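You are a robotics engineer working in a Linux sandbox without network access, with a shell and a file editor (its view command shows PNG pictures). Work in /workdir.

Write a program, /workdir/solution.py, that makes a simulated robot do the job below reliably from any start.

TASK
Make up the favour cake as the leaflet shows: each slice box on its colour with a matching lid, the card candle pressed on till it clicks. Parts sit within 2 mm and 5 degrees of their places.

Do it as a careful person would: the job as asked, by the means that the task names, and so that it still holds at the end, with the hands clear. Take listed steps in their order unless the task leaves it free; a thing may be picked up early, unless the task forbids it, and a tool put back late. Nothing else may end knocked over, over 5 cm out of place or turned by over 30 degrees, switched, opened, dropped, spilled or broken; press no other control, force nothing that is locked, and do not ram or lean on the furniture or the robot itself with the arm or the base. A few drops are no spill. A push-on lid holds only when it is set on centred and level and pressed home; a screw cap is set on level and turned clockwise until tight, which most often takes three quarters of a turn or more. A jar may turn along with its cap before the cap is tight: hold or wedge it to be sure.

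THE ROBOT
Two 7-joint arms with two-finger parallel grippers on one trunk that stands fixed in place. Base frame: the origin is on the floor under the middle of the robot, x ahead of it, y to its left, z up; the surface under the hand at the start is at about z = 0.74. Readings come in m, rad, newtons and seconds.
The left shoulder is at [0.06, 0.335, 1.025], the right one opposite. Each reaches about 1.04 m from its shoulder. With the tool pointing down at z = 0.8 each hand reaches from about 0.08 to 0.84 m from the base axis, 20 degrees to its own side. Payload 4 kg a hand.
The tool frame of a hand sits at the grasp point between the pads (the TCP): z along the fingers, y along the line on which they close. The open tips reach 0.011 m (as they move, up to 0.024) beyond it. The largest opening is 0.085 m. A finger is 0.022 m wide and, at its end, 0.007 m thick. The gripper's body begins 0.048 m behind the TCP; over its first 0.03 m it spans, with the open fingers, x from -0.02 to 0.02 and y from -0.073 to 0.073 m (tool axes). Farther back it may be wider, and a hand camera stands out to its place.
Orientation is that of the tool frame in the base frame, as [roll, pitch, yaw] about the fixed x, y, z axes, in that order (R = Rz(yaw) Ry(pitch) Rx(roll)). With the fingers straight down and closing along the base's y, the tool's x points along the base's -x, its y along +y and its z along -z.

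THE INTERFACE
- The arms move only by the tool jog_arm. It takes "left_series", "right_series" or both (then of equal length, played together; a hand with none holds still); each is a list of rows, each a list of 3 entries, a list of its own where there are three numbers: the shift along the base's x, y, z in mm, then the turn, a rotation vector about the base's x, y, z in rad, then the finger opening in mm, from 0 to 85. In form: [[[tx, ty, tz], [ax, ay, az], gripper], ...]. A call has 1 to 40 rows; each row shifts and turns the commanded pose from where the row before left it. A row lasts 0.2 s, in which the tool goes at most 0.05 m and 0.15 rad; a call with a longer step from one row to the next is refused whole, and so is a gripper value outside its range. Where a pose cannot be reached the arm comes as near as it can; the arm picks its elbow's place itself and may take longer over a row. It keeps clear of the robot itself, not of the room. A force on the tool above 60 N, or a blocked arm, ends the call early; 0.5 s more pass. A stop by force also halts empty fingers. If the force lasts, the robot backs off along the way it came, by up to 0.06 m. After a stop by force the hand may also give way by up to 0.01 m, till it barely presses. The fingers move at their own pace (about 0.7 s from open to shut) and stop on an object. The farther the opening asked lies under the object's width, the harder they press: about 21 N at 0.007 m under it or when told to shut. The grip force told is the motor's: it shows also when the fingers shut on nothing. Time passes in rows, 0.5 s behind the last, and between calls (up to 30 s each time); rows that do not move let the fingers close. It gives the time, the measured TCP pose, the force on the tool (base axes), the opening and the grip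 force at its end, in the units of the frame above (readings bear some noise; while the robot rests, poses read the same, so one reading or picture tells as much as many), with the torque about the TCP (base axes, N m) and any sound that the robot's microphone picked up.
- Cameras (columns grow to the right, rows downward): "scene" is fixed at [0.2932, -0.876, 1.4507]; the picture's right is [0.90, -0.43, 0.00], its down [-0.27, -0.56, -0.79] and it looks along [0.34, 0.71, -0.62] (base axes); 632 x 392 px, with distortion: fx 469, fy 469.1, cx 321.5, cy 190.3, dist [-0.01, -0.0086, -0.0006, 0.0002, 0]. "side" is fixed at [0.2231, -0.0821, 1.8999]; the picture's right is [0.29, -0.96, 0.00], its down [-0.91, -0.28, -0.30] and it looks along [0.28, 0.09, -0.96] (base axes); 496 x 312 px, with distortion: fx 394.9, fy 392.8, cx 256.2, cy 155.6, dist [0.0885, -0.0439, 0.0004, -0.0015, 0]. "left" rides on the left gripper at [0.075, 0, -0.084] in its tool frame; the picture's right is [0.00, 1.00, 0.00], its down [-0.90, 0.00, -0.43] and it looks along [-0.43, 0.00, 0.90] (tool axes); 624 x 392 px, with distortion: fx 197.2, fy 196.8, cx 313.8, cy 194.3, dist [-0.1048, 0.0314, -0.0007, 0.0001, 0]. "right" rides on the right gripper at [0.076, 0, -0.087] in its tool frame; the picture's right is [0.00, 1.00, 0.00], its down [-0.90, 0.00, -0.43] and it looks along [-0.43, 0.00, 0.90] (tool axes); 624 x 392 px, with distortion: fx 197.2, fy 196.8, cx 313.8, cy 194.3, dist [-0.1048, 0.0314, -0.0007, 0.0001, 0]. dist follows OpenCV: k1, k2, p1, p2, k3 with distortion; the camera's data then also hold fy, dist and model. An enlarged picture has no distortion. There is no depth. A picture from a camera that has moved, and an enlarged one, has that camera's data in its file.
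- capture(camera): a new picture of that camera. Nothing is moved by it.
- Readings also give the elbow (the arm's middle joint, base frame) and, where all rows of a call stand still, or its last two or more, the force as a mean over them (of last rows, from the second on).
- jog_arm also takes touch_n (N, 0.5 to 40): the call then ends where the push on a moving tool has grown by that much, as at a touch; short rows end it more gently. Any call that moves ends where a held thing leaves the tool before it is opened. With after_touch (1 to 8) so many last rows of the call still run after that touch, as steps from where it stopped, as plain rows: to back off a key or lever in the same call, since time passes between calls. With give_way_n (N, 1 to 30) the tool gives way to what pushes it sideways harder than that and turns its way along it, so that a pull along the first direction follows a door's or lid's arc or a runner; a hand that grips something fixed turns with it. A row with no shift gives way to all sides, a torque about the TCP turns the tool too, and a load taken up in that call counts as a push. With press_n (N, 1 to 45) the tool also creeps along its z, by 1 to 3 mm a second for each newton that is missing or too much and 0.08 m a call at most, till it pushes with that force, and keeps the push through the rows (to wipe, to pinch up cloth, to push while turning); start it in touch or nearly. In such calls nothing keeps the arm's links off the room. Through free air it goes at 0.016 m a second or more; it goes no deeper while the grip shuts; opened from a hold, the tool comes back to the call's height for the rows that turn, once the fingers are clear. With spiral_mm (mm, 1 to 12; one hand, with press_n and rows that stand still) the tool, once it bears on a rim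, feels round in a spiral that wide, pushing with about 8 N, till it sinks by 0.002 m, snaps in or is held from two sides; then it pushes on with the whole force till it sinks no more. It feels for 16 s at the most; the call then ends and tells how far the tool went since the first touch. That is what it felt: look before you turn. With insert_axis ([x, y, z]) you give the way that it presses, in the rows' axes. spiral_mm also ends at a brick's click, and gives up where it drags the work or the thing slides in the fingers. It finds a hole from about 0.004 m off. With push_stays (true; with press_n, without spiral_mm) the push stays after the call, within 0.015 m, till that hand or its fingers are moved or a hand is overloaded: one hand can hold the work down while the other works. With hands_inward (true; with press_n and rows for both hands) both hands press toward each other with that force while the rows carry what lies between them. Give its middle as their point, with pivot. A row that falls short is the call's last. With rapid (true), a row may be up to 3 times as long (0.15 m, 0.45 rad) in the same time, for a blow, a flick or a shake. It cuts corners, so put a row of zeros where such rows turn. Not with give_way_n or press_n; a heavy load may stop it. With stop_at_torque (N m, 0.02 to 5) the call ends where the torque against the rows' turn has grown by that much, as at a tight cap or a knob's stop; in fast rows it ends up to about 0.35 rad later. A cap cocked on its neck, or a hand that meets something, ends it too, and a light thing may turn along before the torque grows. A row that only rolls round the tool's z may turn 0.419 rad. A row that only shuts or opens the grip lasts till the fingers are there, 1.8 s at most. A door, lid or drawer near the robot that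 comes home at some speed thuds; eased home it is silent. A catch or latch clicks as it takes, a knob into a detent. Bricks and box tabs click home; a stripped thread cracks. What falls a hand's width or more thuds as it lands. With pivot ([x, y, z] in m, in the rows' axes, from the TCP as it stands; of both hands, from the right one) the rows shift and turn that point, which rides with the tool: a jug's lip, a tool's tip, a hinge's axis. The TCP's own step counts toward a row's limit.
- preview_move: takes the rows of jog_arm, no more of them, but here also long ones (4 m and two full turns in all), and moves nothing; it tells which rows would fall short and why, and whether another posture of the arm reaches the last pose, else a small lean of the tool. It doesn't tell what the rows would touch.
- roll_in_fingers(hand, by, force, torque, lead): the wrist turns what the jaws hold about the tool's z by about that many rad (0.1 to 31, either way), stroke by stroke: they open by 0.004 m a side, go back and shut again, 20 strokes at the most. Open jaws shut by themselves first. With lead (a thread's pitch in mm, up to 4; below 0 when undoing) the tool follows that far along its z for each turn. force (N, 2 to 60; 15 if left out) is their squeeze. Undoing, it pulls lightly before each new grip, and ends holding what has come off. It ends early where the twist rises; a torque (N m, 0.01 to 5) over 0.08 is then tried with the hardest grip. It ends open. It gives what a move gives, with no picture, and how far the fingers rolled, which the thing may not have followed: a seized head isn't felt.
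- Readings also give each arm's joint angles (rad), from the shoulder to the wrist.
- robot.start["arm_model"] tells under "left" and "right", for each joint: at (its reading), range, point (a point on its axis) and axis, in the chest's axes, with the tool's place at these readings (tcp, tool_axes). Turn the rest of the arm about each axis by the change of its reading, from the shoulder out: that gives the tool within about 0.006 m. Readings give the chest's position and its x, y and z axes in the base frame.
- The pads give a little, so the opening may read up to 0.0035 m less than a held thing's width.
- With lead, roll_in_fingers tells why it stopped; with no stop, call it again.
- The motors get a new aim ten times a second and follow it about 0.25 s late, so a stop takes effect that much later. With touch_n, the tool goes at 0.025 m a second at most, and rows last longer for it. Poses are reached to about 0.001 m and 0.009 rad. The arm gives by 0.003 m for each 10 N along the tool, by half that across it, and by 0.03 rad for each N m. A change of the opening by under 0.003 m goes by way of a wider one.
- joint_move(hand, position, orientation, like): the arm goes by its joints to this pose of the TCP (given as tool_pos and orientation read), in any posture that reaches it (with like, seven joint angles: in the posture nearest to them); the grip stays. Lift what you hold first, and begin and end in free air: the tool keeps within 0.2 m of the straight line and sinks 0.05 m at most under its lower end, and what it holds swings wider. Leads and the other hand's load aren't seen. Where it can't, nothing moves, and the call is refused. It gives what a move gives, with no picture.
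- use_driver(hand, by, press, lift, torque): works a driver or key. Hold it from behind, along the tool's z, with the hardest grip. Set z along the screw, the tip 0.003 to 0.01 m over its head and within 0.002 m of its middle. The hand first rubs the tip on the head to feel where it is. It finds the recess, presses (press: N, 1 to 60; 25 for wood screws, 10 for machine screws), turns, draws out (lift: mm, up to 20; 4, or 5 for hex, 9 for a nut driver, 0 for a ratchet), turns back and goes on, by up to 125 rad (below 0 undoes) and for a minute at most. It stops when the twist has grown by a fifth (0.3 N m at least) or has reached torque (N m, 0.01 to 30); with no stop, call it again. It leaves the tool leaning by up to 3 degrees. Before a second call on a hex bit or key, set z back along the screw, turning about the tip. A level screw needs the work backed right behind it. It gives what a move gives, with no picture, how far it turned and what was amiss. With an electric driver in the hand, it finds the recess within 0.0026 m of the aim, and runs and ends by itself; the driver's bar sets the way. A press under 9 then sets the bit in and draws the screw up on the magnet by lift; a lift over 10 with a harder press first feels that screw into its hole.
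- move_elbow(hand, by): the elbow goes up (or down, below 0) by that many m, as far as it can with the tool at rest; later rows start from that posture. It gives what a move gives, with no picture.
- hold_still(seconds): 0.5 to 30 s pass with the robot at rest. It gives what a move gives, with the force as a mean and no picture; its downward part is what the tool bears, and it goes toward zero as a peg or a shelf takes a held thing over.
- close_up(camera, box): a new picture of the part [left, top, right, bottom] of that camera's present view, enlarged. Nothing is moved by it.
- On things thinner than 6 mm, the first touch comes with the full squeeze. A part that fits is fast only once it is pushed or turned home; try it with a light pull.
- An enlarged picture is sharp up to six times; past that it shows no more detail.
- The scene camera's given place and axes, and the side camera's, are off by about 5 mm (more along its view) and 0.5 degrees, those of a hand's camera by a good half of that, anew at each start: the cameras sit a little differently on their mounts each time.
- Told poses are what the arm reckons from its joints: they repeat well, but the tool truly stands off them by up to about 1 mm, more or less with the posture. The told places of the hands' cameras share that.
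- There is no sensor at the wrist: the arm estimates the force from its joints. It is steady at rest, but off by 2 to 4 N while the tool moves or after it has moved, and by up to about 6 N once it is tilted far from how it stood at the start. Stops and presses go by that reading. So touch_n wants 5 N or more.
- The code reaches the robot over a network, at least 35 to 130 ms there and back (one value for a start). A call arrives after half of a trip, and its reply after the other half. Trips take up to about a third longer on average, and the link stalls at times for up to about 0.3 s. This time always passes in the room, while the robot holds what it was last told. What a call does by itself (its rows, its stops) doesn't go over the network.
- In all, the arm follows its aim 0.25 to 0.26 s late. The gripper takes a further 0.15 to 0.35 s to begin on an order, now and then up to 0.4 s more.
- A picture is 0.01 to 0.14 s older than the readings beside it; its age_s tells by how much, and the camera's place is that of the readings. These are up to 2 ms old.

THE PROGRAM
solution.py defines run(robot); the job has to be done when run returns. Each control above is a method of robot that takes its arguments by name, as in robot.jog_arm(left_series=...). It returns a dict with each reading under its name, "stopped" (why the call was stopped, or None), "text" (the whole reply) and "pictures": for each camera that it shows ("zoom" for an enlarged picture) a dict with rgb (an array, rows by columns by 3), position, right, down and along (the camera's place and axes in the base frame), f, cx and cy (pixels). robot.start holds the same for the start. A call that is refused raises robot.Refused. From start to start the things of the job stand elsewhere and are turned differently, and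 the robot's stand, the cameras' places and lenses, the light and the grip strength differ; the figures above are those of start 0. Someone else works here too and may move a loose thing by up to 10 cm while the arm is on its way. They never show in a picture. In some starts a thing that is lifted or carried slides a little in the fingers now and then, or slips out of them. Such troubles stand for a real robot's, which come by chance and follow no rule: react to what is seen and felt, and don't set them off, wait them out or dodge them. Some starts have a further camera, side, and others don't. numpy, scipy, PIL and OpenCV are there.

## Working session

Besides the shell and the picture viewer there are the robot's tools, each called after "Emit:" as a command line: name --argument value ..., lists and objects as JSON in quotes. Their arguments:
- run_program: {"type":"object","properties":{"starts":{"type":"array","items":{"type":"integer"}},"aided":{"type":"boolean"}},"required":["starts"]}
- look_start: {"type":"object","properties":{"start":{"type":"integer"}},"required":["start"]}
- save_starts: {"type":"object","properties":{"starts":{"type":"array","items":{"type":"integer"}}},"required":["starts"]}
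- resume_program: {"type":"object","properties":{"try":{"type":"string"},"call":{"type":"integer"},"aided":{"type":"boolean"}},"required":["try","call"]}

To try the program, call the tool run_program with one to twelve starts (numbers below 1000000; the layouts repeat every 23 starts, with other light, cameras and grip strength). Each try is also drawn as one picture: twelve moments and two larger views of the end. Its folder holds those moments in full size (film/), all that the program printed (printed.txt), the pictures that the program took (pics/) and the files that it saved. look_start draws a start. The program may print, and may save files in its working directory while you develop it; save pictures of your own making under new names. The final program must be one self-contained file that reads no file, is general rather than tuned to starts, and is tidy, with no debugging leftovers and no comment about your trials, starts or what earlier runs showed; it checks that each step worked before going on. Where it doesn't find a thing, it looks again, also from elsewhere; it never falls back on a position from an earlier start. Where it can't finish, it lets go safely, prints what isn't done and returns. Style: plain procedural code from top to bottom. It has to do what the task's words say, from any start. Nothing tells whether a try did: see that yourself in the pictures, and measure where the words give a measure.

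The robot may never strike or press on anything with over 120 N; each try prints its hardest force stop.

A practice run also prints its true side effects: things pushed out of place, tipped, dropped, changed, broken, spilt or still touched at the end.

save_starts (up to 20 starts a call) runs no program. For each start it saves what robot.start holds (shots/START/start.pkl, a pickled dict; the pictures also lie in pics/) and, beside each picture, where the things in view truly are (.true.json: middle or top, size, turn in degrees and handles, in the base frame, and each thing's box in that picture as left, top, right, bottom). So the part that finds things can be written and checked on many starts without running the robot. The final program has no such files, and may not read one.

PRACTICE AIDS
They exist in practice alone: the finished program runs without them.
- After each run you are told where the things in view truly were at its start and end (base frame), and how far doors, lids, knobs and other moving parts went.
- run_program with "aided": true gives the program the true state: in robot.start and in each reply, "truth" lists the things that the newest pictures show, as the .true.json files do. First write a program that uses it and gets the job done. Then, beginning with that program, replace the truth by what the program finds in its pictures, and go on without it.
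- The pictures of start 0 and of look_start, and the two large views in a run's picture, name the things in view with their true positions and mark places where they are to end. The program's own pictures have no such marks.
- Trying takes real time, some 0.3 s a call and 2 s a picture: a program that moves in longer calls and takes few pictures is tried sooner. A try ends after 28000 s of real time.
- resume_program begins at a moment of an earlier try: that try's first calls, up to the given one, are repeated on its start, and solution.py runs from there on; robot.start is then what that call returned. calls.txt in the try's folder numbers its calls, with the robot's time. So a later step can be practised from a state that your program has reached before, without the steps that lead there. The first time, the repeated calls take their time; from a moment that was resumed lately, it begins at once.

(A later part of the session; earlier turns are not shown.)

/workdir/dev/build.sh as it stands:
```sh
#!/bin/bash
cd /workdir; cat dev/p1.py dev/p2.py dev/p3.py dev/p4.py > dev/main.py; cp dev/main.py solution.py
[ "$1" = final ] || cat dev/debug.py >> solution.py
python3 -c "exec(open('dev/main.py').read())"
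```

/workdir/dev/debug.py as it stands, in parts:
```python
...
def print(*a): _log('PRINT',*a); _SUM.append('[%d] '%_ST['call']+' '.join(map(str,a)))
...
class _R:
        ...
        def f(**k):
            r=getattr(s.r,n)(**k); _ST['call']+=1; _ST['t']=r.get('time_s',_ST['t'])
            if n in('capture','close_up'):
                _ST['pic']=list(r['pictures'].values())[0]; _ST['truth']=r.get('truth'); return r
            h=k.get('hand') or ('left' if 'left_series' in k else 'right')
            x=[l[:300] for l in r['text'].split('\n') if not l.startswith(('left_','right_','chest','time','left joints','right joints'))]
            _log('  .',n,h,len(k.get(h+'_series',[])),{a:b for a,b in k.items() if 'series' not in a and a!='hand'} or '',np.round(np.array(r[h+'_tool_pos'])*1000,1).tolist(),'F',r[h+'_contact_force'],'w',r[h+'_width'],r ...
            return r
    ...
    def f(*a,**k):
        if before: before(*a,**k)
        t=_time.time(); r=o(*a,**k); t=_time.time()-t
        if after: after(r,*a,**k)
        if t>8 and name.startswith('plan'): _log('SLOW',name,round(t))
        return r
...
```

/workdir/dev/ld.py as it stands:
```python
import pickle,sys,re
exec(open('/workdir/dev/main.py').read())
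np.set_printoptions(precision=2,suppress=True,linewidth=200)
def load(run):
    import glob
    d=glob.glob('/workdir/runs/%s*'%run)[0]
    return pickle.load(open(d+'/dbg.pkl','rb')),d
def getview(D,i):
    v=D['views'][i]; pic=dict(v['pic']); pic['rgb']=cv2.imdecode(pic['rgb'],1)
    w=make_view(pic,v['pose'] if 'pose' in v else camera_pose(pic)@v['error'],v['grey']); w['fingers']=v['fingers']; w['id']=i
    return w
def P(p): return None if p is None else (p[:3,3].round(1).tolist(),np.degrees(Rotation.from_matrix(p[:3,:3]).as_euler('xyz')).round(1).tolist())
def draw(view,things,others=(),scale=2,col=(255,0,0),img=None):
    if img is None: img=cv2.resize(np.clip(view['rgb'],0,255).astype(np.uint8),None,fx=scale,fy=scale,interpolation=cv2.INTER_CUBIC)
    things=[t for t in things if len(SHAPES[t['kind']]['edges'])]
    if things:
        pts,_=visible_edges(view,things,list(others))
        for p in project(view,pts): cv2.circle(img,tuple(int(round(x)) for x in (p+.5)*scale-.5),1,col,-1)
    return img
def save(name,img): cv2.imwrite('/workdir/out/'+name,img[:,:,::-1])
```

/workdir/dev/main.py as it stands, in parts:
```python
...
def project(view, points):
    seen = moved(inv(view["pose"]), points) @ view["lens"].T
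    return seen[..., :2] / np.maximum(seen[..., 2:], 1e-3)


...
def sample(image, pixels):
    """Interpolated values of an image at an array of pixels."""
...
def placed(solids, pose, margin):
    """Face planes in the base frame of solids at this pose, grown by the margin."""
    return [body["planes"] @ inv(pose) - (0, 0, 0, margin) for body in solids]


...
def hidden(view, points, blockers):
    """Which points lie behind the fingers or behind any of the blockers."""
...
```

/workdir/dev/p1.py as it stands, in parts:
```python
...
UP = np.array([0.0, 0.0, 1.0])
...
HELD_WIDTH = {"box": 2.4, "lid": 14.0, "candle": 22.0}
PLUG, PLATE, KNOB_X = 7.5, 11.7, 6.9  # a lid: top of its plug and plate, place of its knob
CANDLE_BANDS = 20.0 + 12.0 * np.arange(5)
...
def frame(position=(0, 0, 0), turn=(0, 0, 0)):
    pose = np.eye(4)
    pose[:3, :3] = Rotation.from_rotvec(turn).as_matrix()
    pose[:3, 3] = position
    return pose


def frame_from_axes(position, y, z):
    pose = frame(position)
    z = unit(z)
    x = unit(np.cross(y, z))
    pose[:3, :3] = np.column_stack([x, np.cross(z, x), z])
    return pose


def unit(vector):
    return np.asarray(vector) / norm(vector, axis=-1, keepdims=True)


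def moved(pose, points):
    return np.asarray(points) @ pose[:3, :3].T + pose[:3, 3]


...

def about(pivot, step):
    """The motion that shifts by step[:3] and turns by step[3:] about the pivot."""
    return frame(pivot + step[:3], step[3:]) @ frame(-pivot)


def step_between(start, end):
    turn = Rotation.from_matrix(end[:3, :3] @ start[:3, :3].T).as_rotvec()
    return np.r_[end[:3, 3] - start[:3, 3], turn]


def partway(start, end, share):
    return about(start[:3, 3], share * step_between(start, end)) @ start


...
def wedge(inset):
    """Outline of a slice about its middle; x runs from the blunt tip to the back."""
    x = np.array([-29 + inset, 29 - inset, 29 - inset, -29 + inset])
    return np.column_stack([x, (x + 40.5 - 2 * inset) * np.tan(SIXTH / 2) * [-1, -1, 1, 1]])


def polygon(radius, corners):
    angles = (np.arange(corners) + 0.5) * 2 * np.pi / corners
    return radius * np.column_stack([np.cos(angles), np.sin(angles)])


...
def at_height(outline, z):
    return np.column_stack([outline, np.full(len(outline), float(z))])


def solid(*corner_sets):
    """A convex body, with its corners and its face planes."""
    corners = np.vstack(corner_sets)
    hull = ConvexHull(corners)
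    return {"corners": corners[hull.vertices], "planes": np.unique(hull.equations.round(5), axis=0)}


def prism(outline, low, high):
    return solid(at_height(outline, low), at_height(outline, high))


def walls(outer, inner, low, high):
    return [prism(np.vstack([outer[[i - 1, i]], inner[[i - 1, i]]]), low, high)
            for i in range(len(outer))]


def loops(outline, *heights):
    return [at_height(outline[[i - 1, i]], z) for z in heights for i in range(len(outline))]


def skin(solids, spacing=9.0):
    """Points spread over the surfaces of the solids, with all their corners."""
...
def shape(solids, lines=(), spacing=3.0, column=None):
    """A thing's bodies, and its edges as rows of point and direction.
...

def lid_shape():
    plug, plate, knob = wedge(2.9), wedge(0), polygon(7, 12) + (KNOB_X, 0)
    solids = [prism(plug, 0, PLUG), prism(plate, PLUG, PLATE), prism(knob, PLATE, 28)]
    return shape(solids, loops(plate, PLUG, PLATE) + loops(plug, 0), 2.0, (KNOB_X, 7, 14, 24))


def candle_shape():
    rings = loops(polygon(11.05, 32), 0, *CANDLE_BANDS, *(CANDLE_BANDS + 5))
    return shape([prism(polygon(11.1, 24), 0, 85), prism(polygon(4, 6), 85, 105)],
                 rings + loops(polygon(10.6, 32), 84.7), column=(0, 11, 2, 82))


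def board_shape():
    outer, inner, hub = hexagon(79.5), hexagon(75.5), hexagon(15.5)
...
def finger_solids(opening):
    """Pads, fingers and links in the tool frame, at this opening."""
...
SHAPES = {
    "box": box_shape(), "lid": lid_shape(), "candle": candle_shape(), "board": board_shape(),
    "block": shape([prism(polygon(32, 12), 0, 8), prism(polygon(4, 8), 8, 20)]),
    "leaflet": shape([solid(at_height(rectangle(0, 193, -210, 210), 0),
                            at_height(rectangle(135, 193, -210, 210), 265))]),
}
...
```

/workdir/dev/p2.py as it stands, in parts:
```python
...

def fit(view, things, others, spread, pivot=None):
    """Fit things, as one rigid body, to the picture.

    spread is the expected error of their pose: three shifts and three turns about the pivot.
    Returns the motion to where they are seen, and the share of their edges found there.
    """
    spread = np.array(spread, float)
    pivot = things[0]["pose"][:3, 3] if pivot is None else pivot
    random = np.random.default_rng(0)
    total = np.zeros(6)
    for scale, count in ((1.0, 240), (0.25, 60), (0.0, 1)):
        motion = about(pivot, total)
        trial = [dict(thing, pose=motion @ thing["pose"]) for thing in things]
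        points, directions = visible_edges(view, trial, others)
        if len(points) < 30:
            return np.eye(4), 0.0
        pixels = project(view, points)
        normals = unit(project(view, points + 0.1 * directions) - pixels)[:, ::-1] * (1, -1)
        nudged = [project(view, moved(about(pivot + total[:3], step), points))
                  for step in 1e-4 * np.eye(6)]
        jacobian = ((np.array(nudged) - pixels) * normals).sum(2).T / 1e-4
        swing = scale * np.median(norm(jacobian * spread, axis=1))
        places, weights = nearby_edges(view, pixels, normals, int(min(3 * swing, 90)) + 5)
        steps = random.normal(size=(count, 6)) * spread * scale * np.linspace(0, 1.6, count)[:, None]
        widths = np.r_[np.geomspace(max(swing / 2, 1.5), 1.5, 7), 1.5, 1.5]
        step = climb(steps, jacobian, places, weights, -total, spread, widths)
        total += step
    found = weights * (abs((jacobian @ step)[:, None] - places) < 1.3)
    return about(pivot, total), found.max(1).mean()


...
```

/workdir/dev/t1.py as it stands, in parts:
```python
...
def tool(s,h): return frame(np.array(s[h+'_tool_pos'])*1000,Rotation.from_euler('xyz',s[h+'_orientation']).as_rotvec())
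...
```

View /workdir/out/a.png

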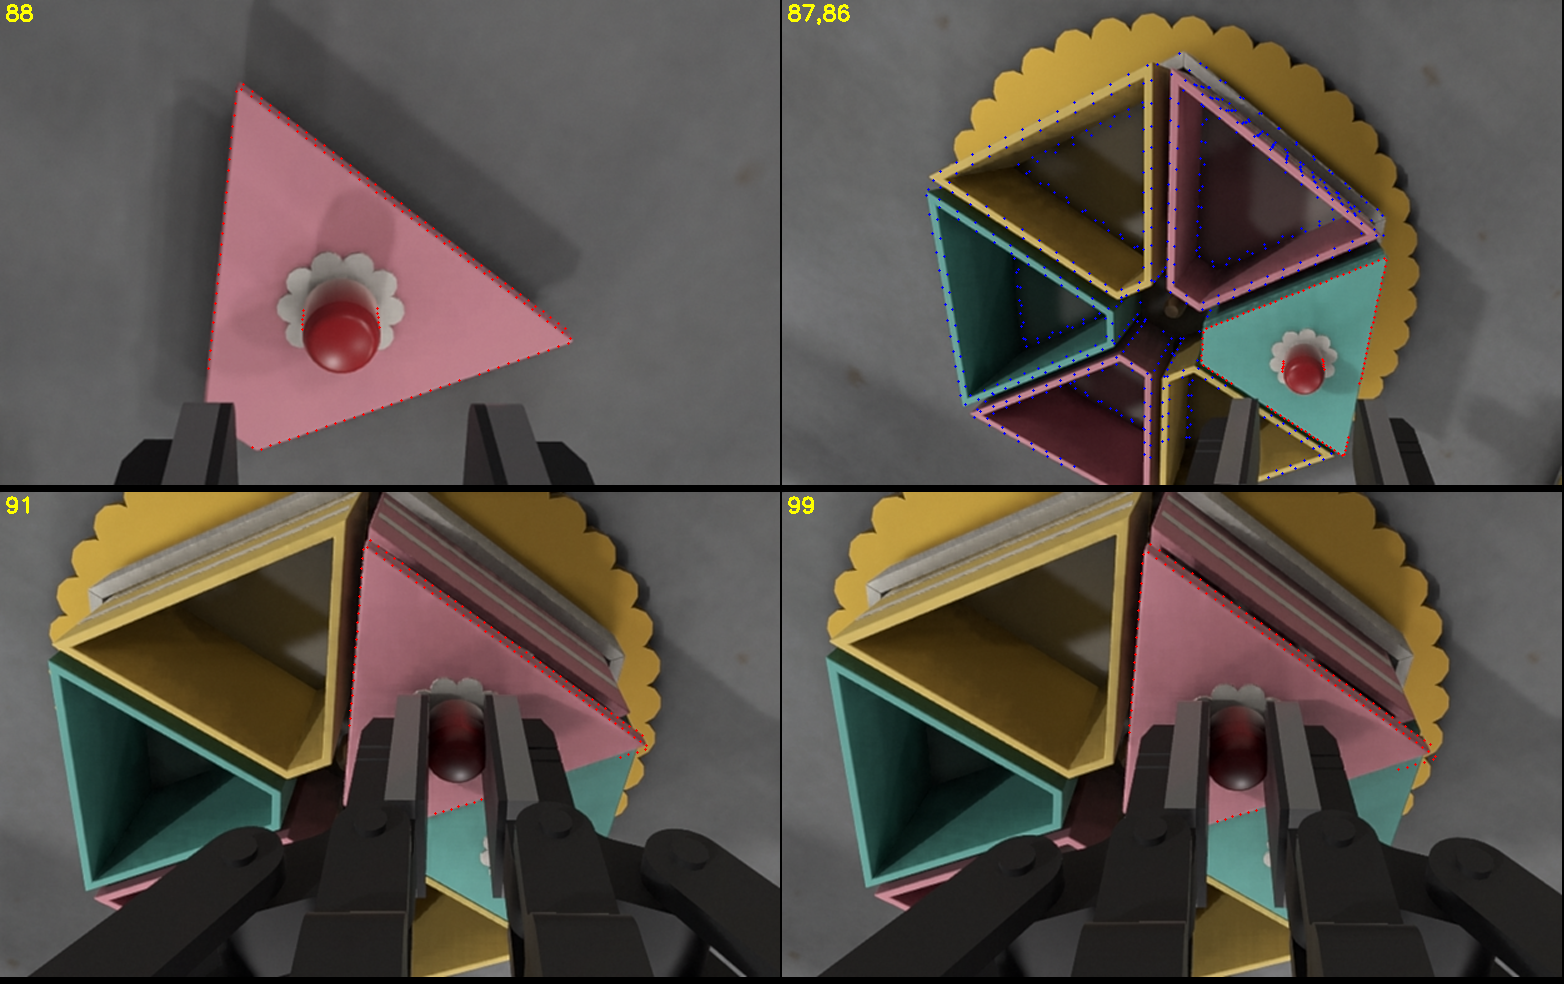

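```bash
cd /workdir
cat > /tmp/a.py <<'E'
exec(open('/workdir/dev/ld.py').read())
ims=[]
for run,n in (('011_start2',88),('011_start2',81),('011_start3',109)):
    D,d=load(run); f=D['fits'][n]; v=getview(D,f['view']); pose=f['result'][0]@f['things'][0]['pose']
    print(f['things'][0]['kind'],moved(inv(pose),v['pose'][:3,3]))
    S=14; x,y=np.meshgrid(np.arange(-18,18,1/S)+KNOB_X,-np.arange(-18,18,1/S))
    im=np.clip(sample(v['rgb'],project(v,moved(pose,np.stack([x,y,0*x+PLATE],-1))))*1.3,0,255).astype(np.uint8).copy()
    eye=moved(inv(pose),v['pose'][:3,3])
    def dot(p,c):
        q=eye+(p-eye)*(PLATE-eye[2])/(p[2]-eye[2]); cv2.circle(im,(int(round((q[0]-KNOB_X+18)*S)),int(round((18-q[1])*S))),1,c,-1)
    for a in np.arange(12)*np.pi/6:
        for b in np.linspace(-1.2,1.2,7): dot(np.array([KNOB_X+9.5*np.cos(a)+3*np.cos(a+b),9.5*np.sin(a)+3*np.sin(a+b),PLATE+.3]),(0,0,255))
    c=np.array([KNOB_X,0,21.]); w=unit(c-eye); u=unit(np.cross(w,UP)); t=np.cross(u,w)
    for a in np.linspace(0,2*np.pi,40): dot(c+7*(u*np.cos(a)+t*np.sin(a)),(0,255,0))
    ims.append(im)
save('a.png',np.hstack(ims))
E
python3 /tmp/a.py
```

```text
lid [ 68.41  51.01 182.06]
lid [ -6.84  77.56 182.63]
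lid [ 41.17  51.84 173.89]
```

View /workdir/out/a.png

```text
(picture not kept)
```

```bash
cd /workdir && cat > /tmp/a.py <<'E'
exec(open('/workdir/dev/ld.py').read())
from scipy.optimize import minimize
V=[]
for run,n in (('011_start2',88),('011_start2',81),('011_start3',109),('011_start1',103),('011_start2',87)):
    D,d=load(run); f=D['fits'][n]; V.append((getview(D,f['view']),f['result'][0]@f['things'][0]['pose']))
for run in ('011_start0','011_start2','011_start3'):
    D,d=load(run)
    for f in D['fits'][:50]:
        p=f['result'][0]@f['things'][0]['pose']
        if f['things'][0]['kind']=='lid' and p[2,2]>.99 and f['result'][1]>.85: V.append((getview(D,f['view']),p))
print(len(V))
def strength(make,face=None):
    tot=[]
    for v,pose in V:
        eye=moved(inv(pose),v['pose'][:3,3]); p,t=make(eye)
        P0=moved(pose,p); ok=~hidden(v,P0,placed(SHAPES['lid']['solids'][2:],pose,.3) if face else [])
        px=project(v,P0); n=unit(project(v,moved(pose,p+.1*t))-px)[:,::-1]*(1,-1)
        g=norm(sample(v['slopes'][0],px)*n[:,:1]+sample(v['slopes'][1],px)*n[:,1:],axis=1)
        tot.append(g[ok].mean())
    return -np.mean(tot)
def ros(q):
    a,b=np.meshgrid(np.radians(18+36*np.arange(10)),np.linspace(-1,1,7)); a=a.ravel(); b=a+b.ravel()
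    return lambda eye:(np.c_[q[0]+q[1]*np.cos(a)+q[2]*np.cos(b),q[1]*np.sin(a)+q[2]*np.sin(b),0*a+q[3]],np.c_[-np.sin(b),np.cos(b),0*b])
def ring(q,side):
    def f(eye):
        b=np.arctan2(eye[1],eye[0]-q[0])+side+np.linspace(-1.2,1.2,25)
        return np.c_[q[0]+q[1]*np.cos(b),q[1]*np.sin(b),0*b+q[2]],np.c_[-np.sin(b),np.cos(b),0*b]
    return f
def opt(f,x): 
    r=minimize(f,x,method='Nelder-Mead',options=dict(xatol=.02,fatol=1e-4,initial_simplex=np.vstack([x,np.array(x)+.4*np.eye(len(x))]))); print(r.x,r.fun)
opt(lambda q:strength(ros(q),1),[6.9,9.2,3,12])
for z in (20,22,24): opt(lambda q:strength(ring(q,0)),[6.9,7,z])
for z in (25,27): opt(lambda q:strength(ring(q,np.pi)),[6.9,6.5,z])
def back(z,inset):
    def f(eye):
        o=wedge(inset); P=[];T=[]
        for i in range(3):
            t=unit(o[i+1]-o[i]); n=np.array([t[1],-t[0]])
            w=max(0,(eye[:2]-o[i])@n/eye[2])
            if w>.45 or (not P and i==2): P+=[o[i]+(o[i+1]-o[i])*s for s in np.linspace(.1,.9,15)]; T+=[t]*15
        return at_height(np.array(P),z),at_height(np.array(T),0)
    return f
print([(z,round(-strength(back(z,0)),2)) for z in np.arange(6,13,.5)])
E
python3 /tmp/a.py 2>&1 | sed 's/np.float..//g'
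```

```text
18
[ 6.97  8.95  3.1  12.92] -1.107514530031244
[ 6.97  7.09 24.31] -1.176600553820557
[ 6.97  7.09 24.31] -1.1767856352963524
[ 6.97  7.08 24.26] -1.1765113563774525
[ 6.99  6.52 25.8 ] -1.9735763056492432
[ 6.99  6.51 25.83] -1.9739664448467715
[((6.0), (0.99)), ((6.5), (1.03)), ((7.0), (1.07)), ((7.5), (1.08)), ((8.0), (1.07)), ((8.5), (1.09)), ((9.0), (1.13)), ((9.5), (1.2)), ((10.0), (1.32)), ((10.5), (1.5)), ((11.0), (1.71)), ((11.5), (1.88)), ((12.0), (1.9)), ((12.5), (1.73))]
```

```bash
cd /workdir && python3 - <<'E'
s=open('dev/p1.py').read()
s=s.replace('7.5, 11.7, 6.9','7.5, 11.7, 7.0')
a=s.index('def lid_shape'); b=s.index('def candle_shape')
s=s[:a]+'''def lid_shape():
    plug, plate, knob = wedge(2.9), wedge(0), polygon(7, 12) + (KNOB_X, 0)
    dome = at_height(polygon(2.5, 6) + (KNOB_X, 0), 28)
    solids = [prism(plug, 0, PLUG), prism(plate, PLUG, PLATE),
              solid(at_height(knob, PLATE), at_height(knob, 24.2), dome)]
    lines = loops(plate, PLUG, PLATE) + loops(plug, 0) + loops(polygon(7.25, 20) + (KNOB_X, 0), 24.5)
    for angle in (np.arange(10) + 0.5) * np.pi / 5:
        scallop = moved(frame((KNOB_X, 0, 0), UP * angle), at_height(polygon(3.25, 10) + (8.95, 0), 0))
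        lines += loops(np.roll(scallop[:, :2], 1, 0), 12.9)[:3]
    return shape(solids, lines, 2.0, (KNOB_X, 7, 16, 24))


'''+s[b:]
open('dev/p1.py','w').write(s)
s=open('dev/p2.py').read()
s=s.replace('def fit(view, things, others, spread, pivot=None):','def fit(view, things, others, spread, axes=None):')
s=s.replace('three shifts and three turns about the pivot.','three shifts and three turns in these axes.')
s=s.replace('''    pivot = things[0]["pose"][:3, 3] if pivot is None else pivot
''','''    axes = frame(things[0]["pose"][:3, 3]) if axes is None else axes
''')
s=s.replace('        motion = about(pivot, total)\n','        motion = motion_in(axes, total)\n')
s=s.replace('''        nudged = [project(view, moved(about(pivot + total[:3], step), points))
''','''        nudged = [project(view, moved(motion_in(axes, total + step) @ inv(motion), points))
''')
s=s.replace('return about(pivot, total), found','return motion_in(axes, total), found')
open('dev/p2.py','w').write(s)
s=open('dev/p1.py').read()
a=s.index('def about('); b=s.index('def step_between')
s=s[:a]+'''def motion_in(axes, step):
    """The motion that shifts by step[:3] and turns by step[3:] in these axes."""
    return axes @ frame(step[:3], step[3:]) @ inv(axes)


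'''+s[b:]
s=s.replace('about(start[:3, 3], share','motion_in(frame(start[:3, 3]), share')
open('dev/p1.py','w').write(s)
s=open('dev/p3.py').read()
s=s.replace('pivot','axes')
open('dev/p3.py','w').write(s)
E
grep -n 'about(' dev/p?.py; dev/build.sh
cat > /tmp/a.py <<'E'
exec(open('/workdir/dev/ld.py').read())
for run,n0 in (('011_start1',104),('011_start2',89),('011_start3',110)):
    D,d=load(run); f0=D['fits'][n0]; ih=inv(D['views'][f0['view']]['tool'])@f0['things'][0]['pose']; seen=set()
    for f in D['fits'][n0:]:
        if f['things'][0]['kind']!='lid' or f['view'] in seen: continue
        seen.add(f['view']); v=getview(D,f['view']); tool=D['views'][f['view']]['tool']; t=dict(f['things'][0],pose=tool@ih)
        ax=frame_from_axes(moved(tool,12*UP),tool[:3,1],t['pose'][:3,2]); o=[]
        for sp in ((1,1,.7,.005,.01,.02),(3,1,3,.01,.06,.05)):
            m,sh=fit(v,[t],f['others'],sp,ax); o+=[P(inv(ax)@m@ax),round(float(sh),2)]
        print(run,f['view'],*o)
E
python3 /tmp/a.py
```

```text
011_start1 188 ([-1.6, 0.9, 0.1], [0.0, 0.0, -0.5]) 0.63 ([-2.3, 0.8, 1.2], [0.1, -0.3, -0.5]) 0.63
011_start1 191 ([-0.3, 0.5, -0.2], [0.0, -0.0, -0.5]) 0.74 ([-0.9, 0.3, -0.5], [0.1, -1.8, -0.7]) 0.77
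011_start1 195 ([-0.1, 0.3, -0.1], [-0.0, -0.1, -0.3]) 0.71 ([0.0, 0.4, -0.9], [-0.1, -1.0, -0.5]) 0.73
011_start1 199 ([0.5, 0.4, 0.1], [-0.0, -0.1, -0.5]) 0.6 ([0.3, 0.6, -1.1], [0.1, -3.0, -0.8]) 0.62
011_start1 203 ([0.5, 0.3, 0.1], [0.0, -0.1, -0.5]) 0.68 ([0.1, 0.5, -0.8], [0.1, -3.7, -0.8]) 0.72
011_start1 207 ([0.5, 0.4, 0.1], [0.0, -0.1, -0.5]) 0.65 ([0.3, 0.5, -1.5], [0.1, -3.2, -0.7]) 0.69
011_start2 186 ([-0.3, -0.4, 0.2], [0.0, 0.1, 0.3]) 0.9 ([-0.3, -0.4, 0.8], [0.1, 2.2, -0.1]) 0.86
011_start2 189 ([-0.3, -0.4, 0.2], [0.0, 0.0, 0.4]) 0.87 ([-0.6, -0.4, 1.0], [0.0, 0.8, 0.2]) 0.86
011_start2 193 ([-0.3, -0.4, 0.2], [0.0, 0.0, 0.3]) 0.88 ([-0.5, -0.3, 1.2], [0.0, 0.9, 0.1]) 0.86
011_start2 197 ([-0.3, -0.4, 0.2], [0.0, 0.0, 0.3]) 0.87 ([-0.6, -0.3, 1.4], [0.1, 1.1, 0.1]) 0.86
011_start2 201 ([-0.3, -0.4, 0.2], [0.0, 0.1, 0.3]) 0.87 ([-0.5, -0.3, 1.3], [0.1, 1.2, 0.1]) 0.87
011_start2 205 ([-0.3, -0.4, 0.2], [0.0, 0.1, 0.3]) 0.89 ([-0.5, -0.3, 1.2], [0.0, 1.3, 0.1]) 0.89
011_start3 189 ([-0.8, 0.8, -0.3], [0.1, 0.1, 0.2]) 0.77 ([-2.6, -0.2, 2.7], [0.0, 0.9, 0.3]) 0.81
011_start3 192 ([-0.8, -0.2, -0.1], [0.0, 0.1, 0.2]) 0.91 ([-2.4, -1.0, 2.9], [0.0, 1.3, 0.4]) 0.86
011_start3 196 ([-0.7, -0.1, -0.1], [0.0, 0.0, 0.1]) 0.91 ([-3.2, -0.5, 3.8], [0.1, 1.0, 0.1]) 0.87
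011_start3 200 ([-1.4, -0.7, 0.1], [0.0, 0.1, 0.2]) 0.83 ([-2.8, -0.2, 3.1], [0.1, 0.7, 0.2]) 0.9
011_start3 204 ([-1.5, 0.3, 0.3], [0.0, 0.2, 0.2]) 0.83 ([-2.9, -0.3, 3.2], [0.0, 0.5, 0.3]) 0.9
011_start3 208 ([-1.4, -0.8, 0.1], [0.0, 0.1, 0.3]) 0.81 ([-2.7, -0.3, 2.8], [0.0, 0.5, 0.3]) 0.88
```

```bash
cd /workdir && cat > /tmp/b.py <<'E'
exec(open('/workdir/dev/ld.py').read())
D,d=load('011_start3'); f0=D['fits'][110]; ih=inv(D['views'][f0['view']]['tool'])@f0['things'][0]['pose']; R=[]
for vi in (192,204):
    v=getview(D,vi); tool=D['views'][vi]['tool']; t=dict(f0['things'][0],pose=tool@ih); ims=[]
    ax=frame_from_axes(moved(tool,12*UP),tool[:3,1],t['pose'][:3,2])
    c=project(v,moved(t['pose'],(7,0,12))).astype(int)*3
    for sp in ((1,1,.7,.005,.01,.02),(3,1,3,.01,.06,.05)):
        m,sh=fit(v,[t],f0['others'],sp,ax); ims.append(cv2.getRectSubPix(draw(v,[dict(t,pose=m@t['pose'])],f0['others'],3,(0,255,0)),(760,560),(int(c[0]),int(c[1])-60)))
    R.append(np.hstack(ims))
save('a.png',np.vstack(R))
E
python3 /tmp/b.py; grep CAL runs/011_start3/log.txt
```

```text
[17 36s] CAL right ([-2.8, 0.3, 5.7], [0.0, -0.0, 0.3]) ([600.7, 31.9, 740.0], [0.0, 0.0, -0.7]) ['pink', 'yellow', 'teal', 'pink', 'yellow', 'teal'] [1.0214279 1.0013859 0.9780532]
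[41 73s] CAL left ([0.2, -0.3, -1.8], [-0.2, 0.1, 0.2]) ([600.7, 32.2, 740.0], [0.0, 0.0, -0.8]) ['pink', 'yellow', 'teal', 'pink', 'yellow', 'teal'] [0.9904472  1.0112966  0.99919504]
```

View /workdir/out/a.png

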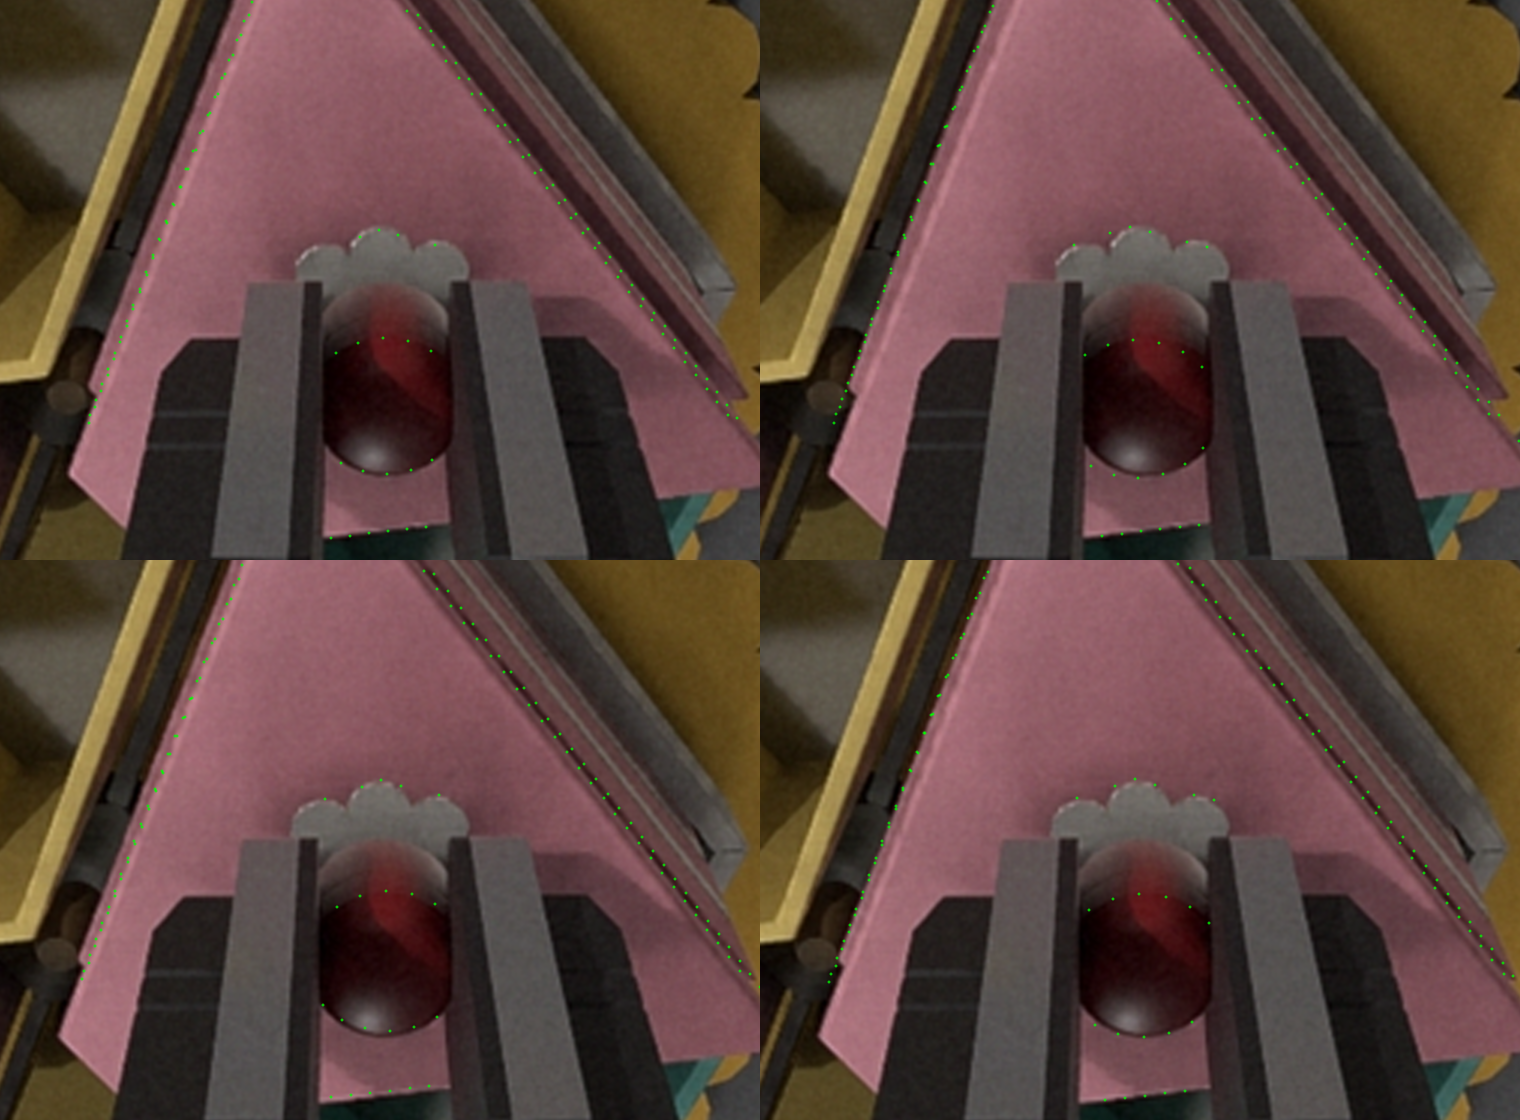

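```bash
cd /workdir && cat > /tmp/b.py <<'E'
exec(open('/workdir/dev/ld.py').read())
R=[]
for run,vi,w in (('011_start3',192,13.5),('011_start0',157,2.3)):
    D,d=load(run); v=getview(D,vi); tool=D['views'][vi]['tool']; v['rgb']*=1.6; im=draw(v,[],scale=1.3)
    for k,b in enumerate(finger_solids(w)):
        pts=moved(tool,skin([b],3)); pts=pts[moved(inv(v['pose']),pts)[:,2]>8]
        cv2.polylines(im,[cv2.convexHull(np.int32(project(v,pts)*1.3))],True,[(255,0,0),(0,255,0),(0,0,255),(255,255,0),(0,255,255)][k//2])
    R.append(cv2.copyMakeBorder(im,0,520-im.shape[0],0,0,0))
save('a.png',np.hstack(R))
E
python3 /tmp/b.py
```

```text
(no output)
```

View /workdir/out/a.png

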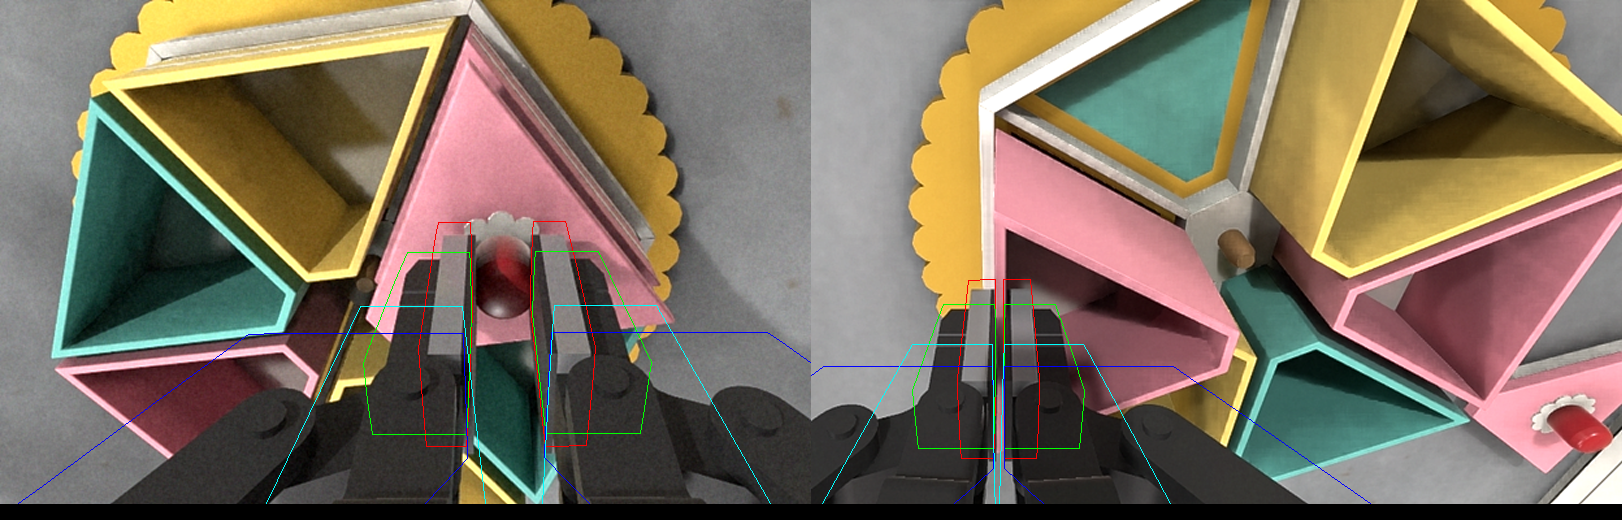

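```bash
cd /workdir && cat > /tmp/a.py <<'E'
exec(open('/workdir/dev/ld.py').read())
V=[]
for run in ('011_start0','011_start2','011_start3'):
    D,d=load(run)
    for f in D['fits'][40:]:
        if f['things'][0]['kind']=='box' and f['spread'][0]==3 and f['result'][1]>.8: V.append((getview(D,f['view']),dict(f['things'][0],pose=f['result'][0]@f['things'][0]['pose']),f['others']))
V=V[:14]
def mk(floor=0,wall=2.4,H=45,ins=0):
    outer, inner = wedge(ins), wedge(wall+ins)
    uprights = [np.array([(x, y, 0), (x, y, H)]) for x, y in outer]
    stripes = [at_height([(29-ins, -36), (29-ins, 36)], z) for z in (16, 20, 30, 34)]
    return shape(walls(outer, inner, 0, H), loops(outer, 0, H) + loops(inner, floor, H) + uprights + stripes)
for k in [dict(floor=f) for f in (0,1,2,3,4)]+[dict(floor=2.4,wall=w) for w in (2.2,2.6)]+[dict(floor=2.4,H=w) for w in (44,46)]+[dict(floor=2.4,ins=w) for w in (-.2,.2)]:
    SHAPES['box']=mk(**k); R=[]
    for v,t,o in V:
        m,s=fit(v,[t],o,(1,1,1,.01,.01,.01)); p=m@t['pose']; R.append((s,p[2,3],np.degrees(np.arccos(p[2,2]))))
    print(k,np.round(np.mean(R,0),3).tolist(),np.std(R,0))
E
python3 /tmp/a.py
```

```text
{'floor': 0} [0.897, 742.413, 0.225] [0.03 0.27 0.12]
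{'floor': 1} [0.898, 742.416, 0.239] [0.03 0.28 0.13]
{'floor': 2} [0.951, 742.412, 0.306] [0.03 0.3  0.12]
{'floor': 3} [0.961, 742.417, 0.174] [0.03 0.28 0.1 ]
{'floor': 4} [0.953, 742.42, 0.287] [0.03 0.27 0.15]
{'floor': 2.4, 'wall': 2.2} [0.954, 742.074, 0.223] [0.03 0.33 0.12]
{'floor': 2.4, 'wall': 2.6} [0.951, 742.723, 0.334] [0.03 0.29 0.13]
{'floor': 2.4, 'H': 44} [0.962, 743.27, 0.222] [0.03 0.26 0.12]
{'floor': 2.4, 'H': 46} [0.917, 741.577, 0.31] [0.05 0.3  0.17]
{'floor': 2.4, 'ins': -0.2} [0.959, 741.522, 0.175] [0.03 0.24 0.11]
{'floor': 2.4, 'ins': 0.2} [0.953, 743.333, 0.379] [0.03 0.35 0.14]
```

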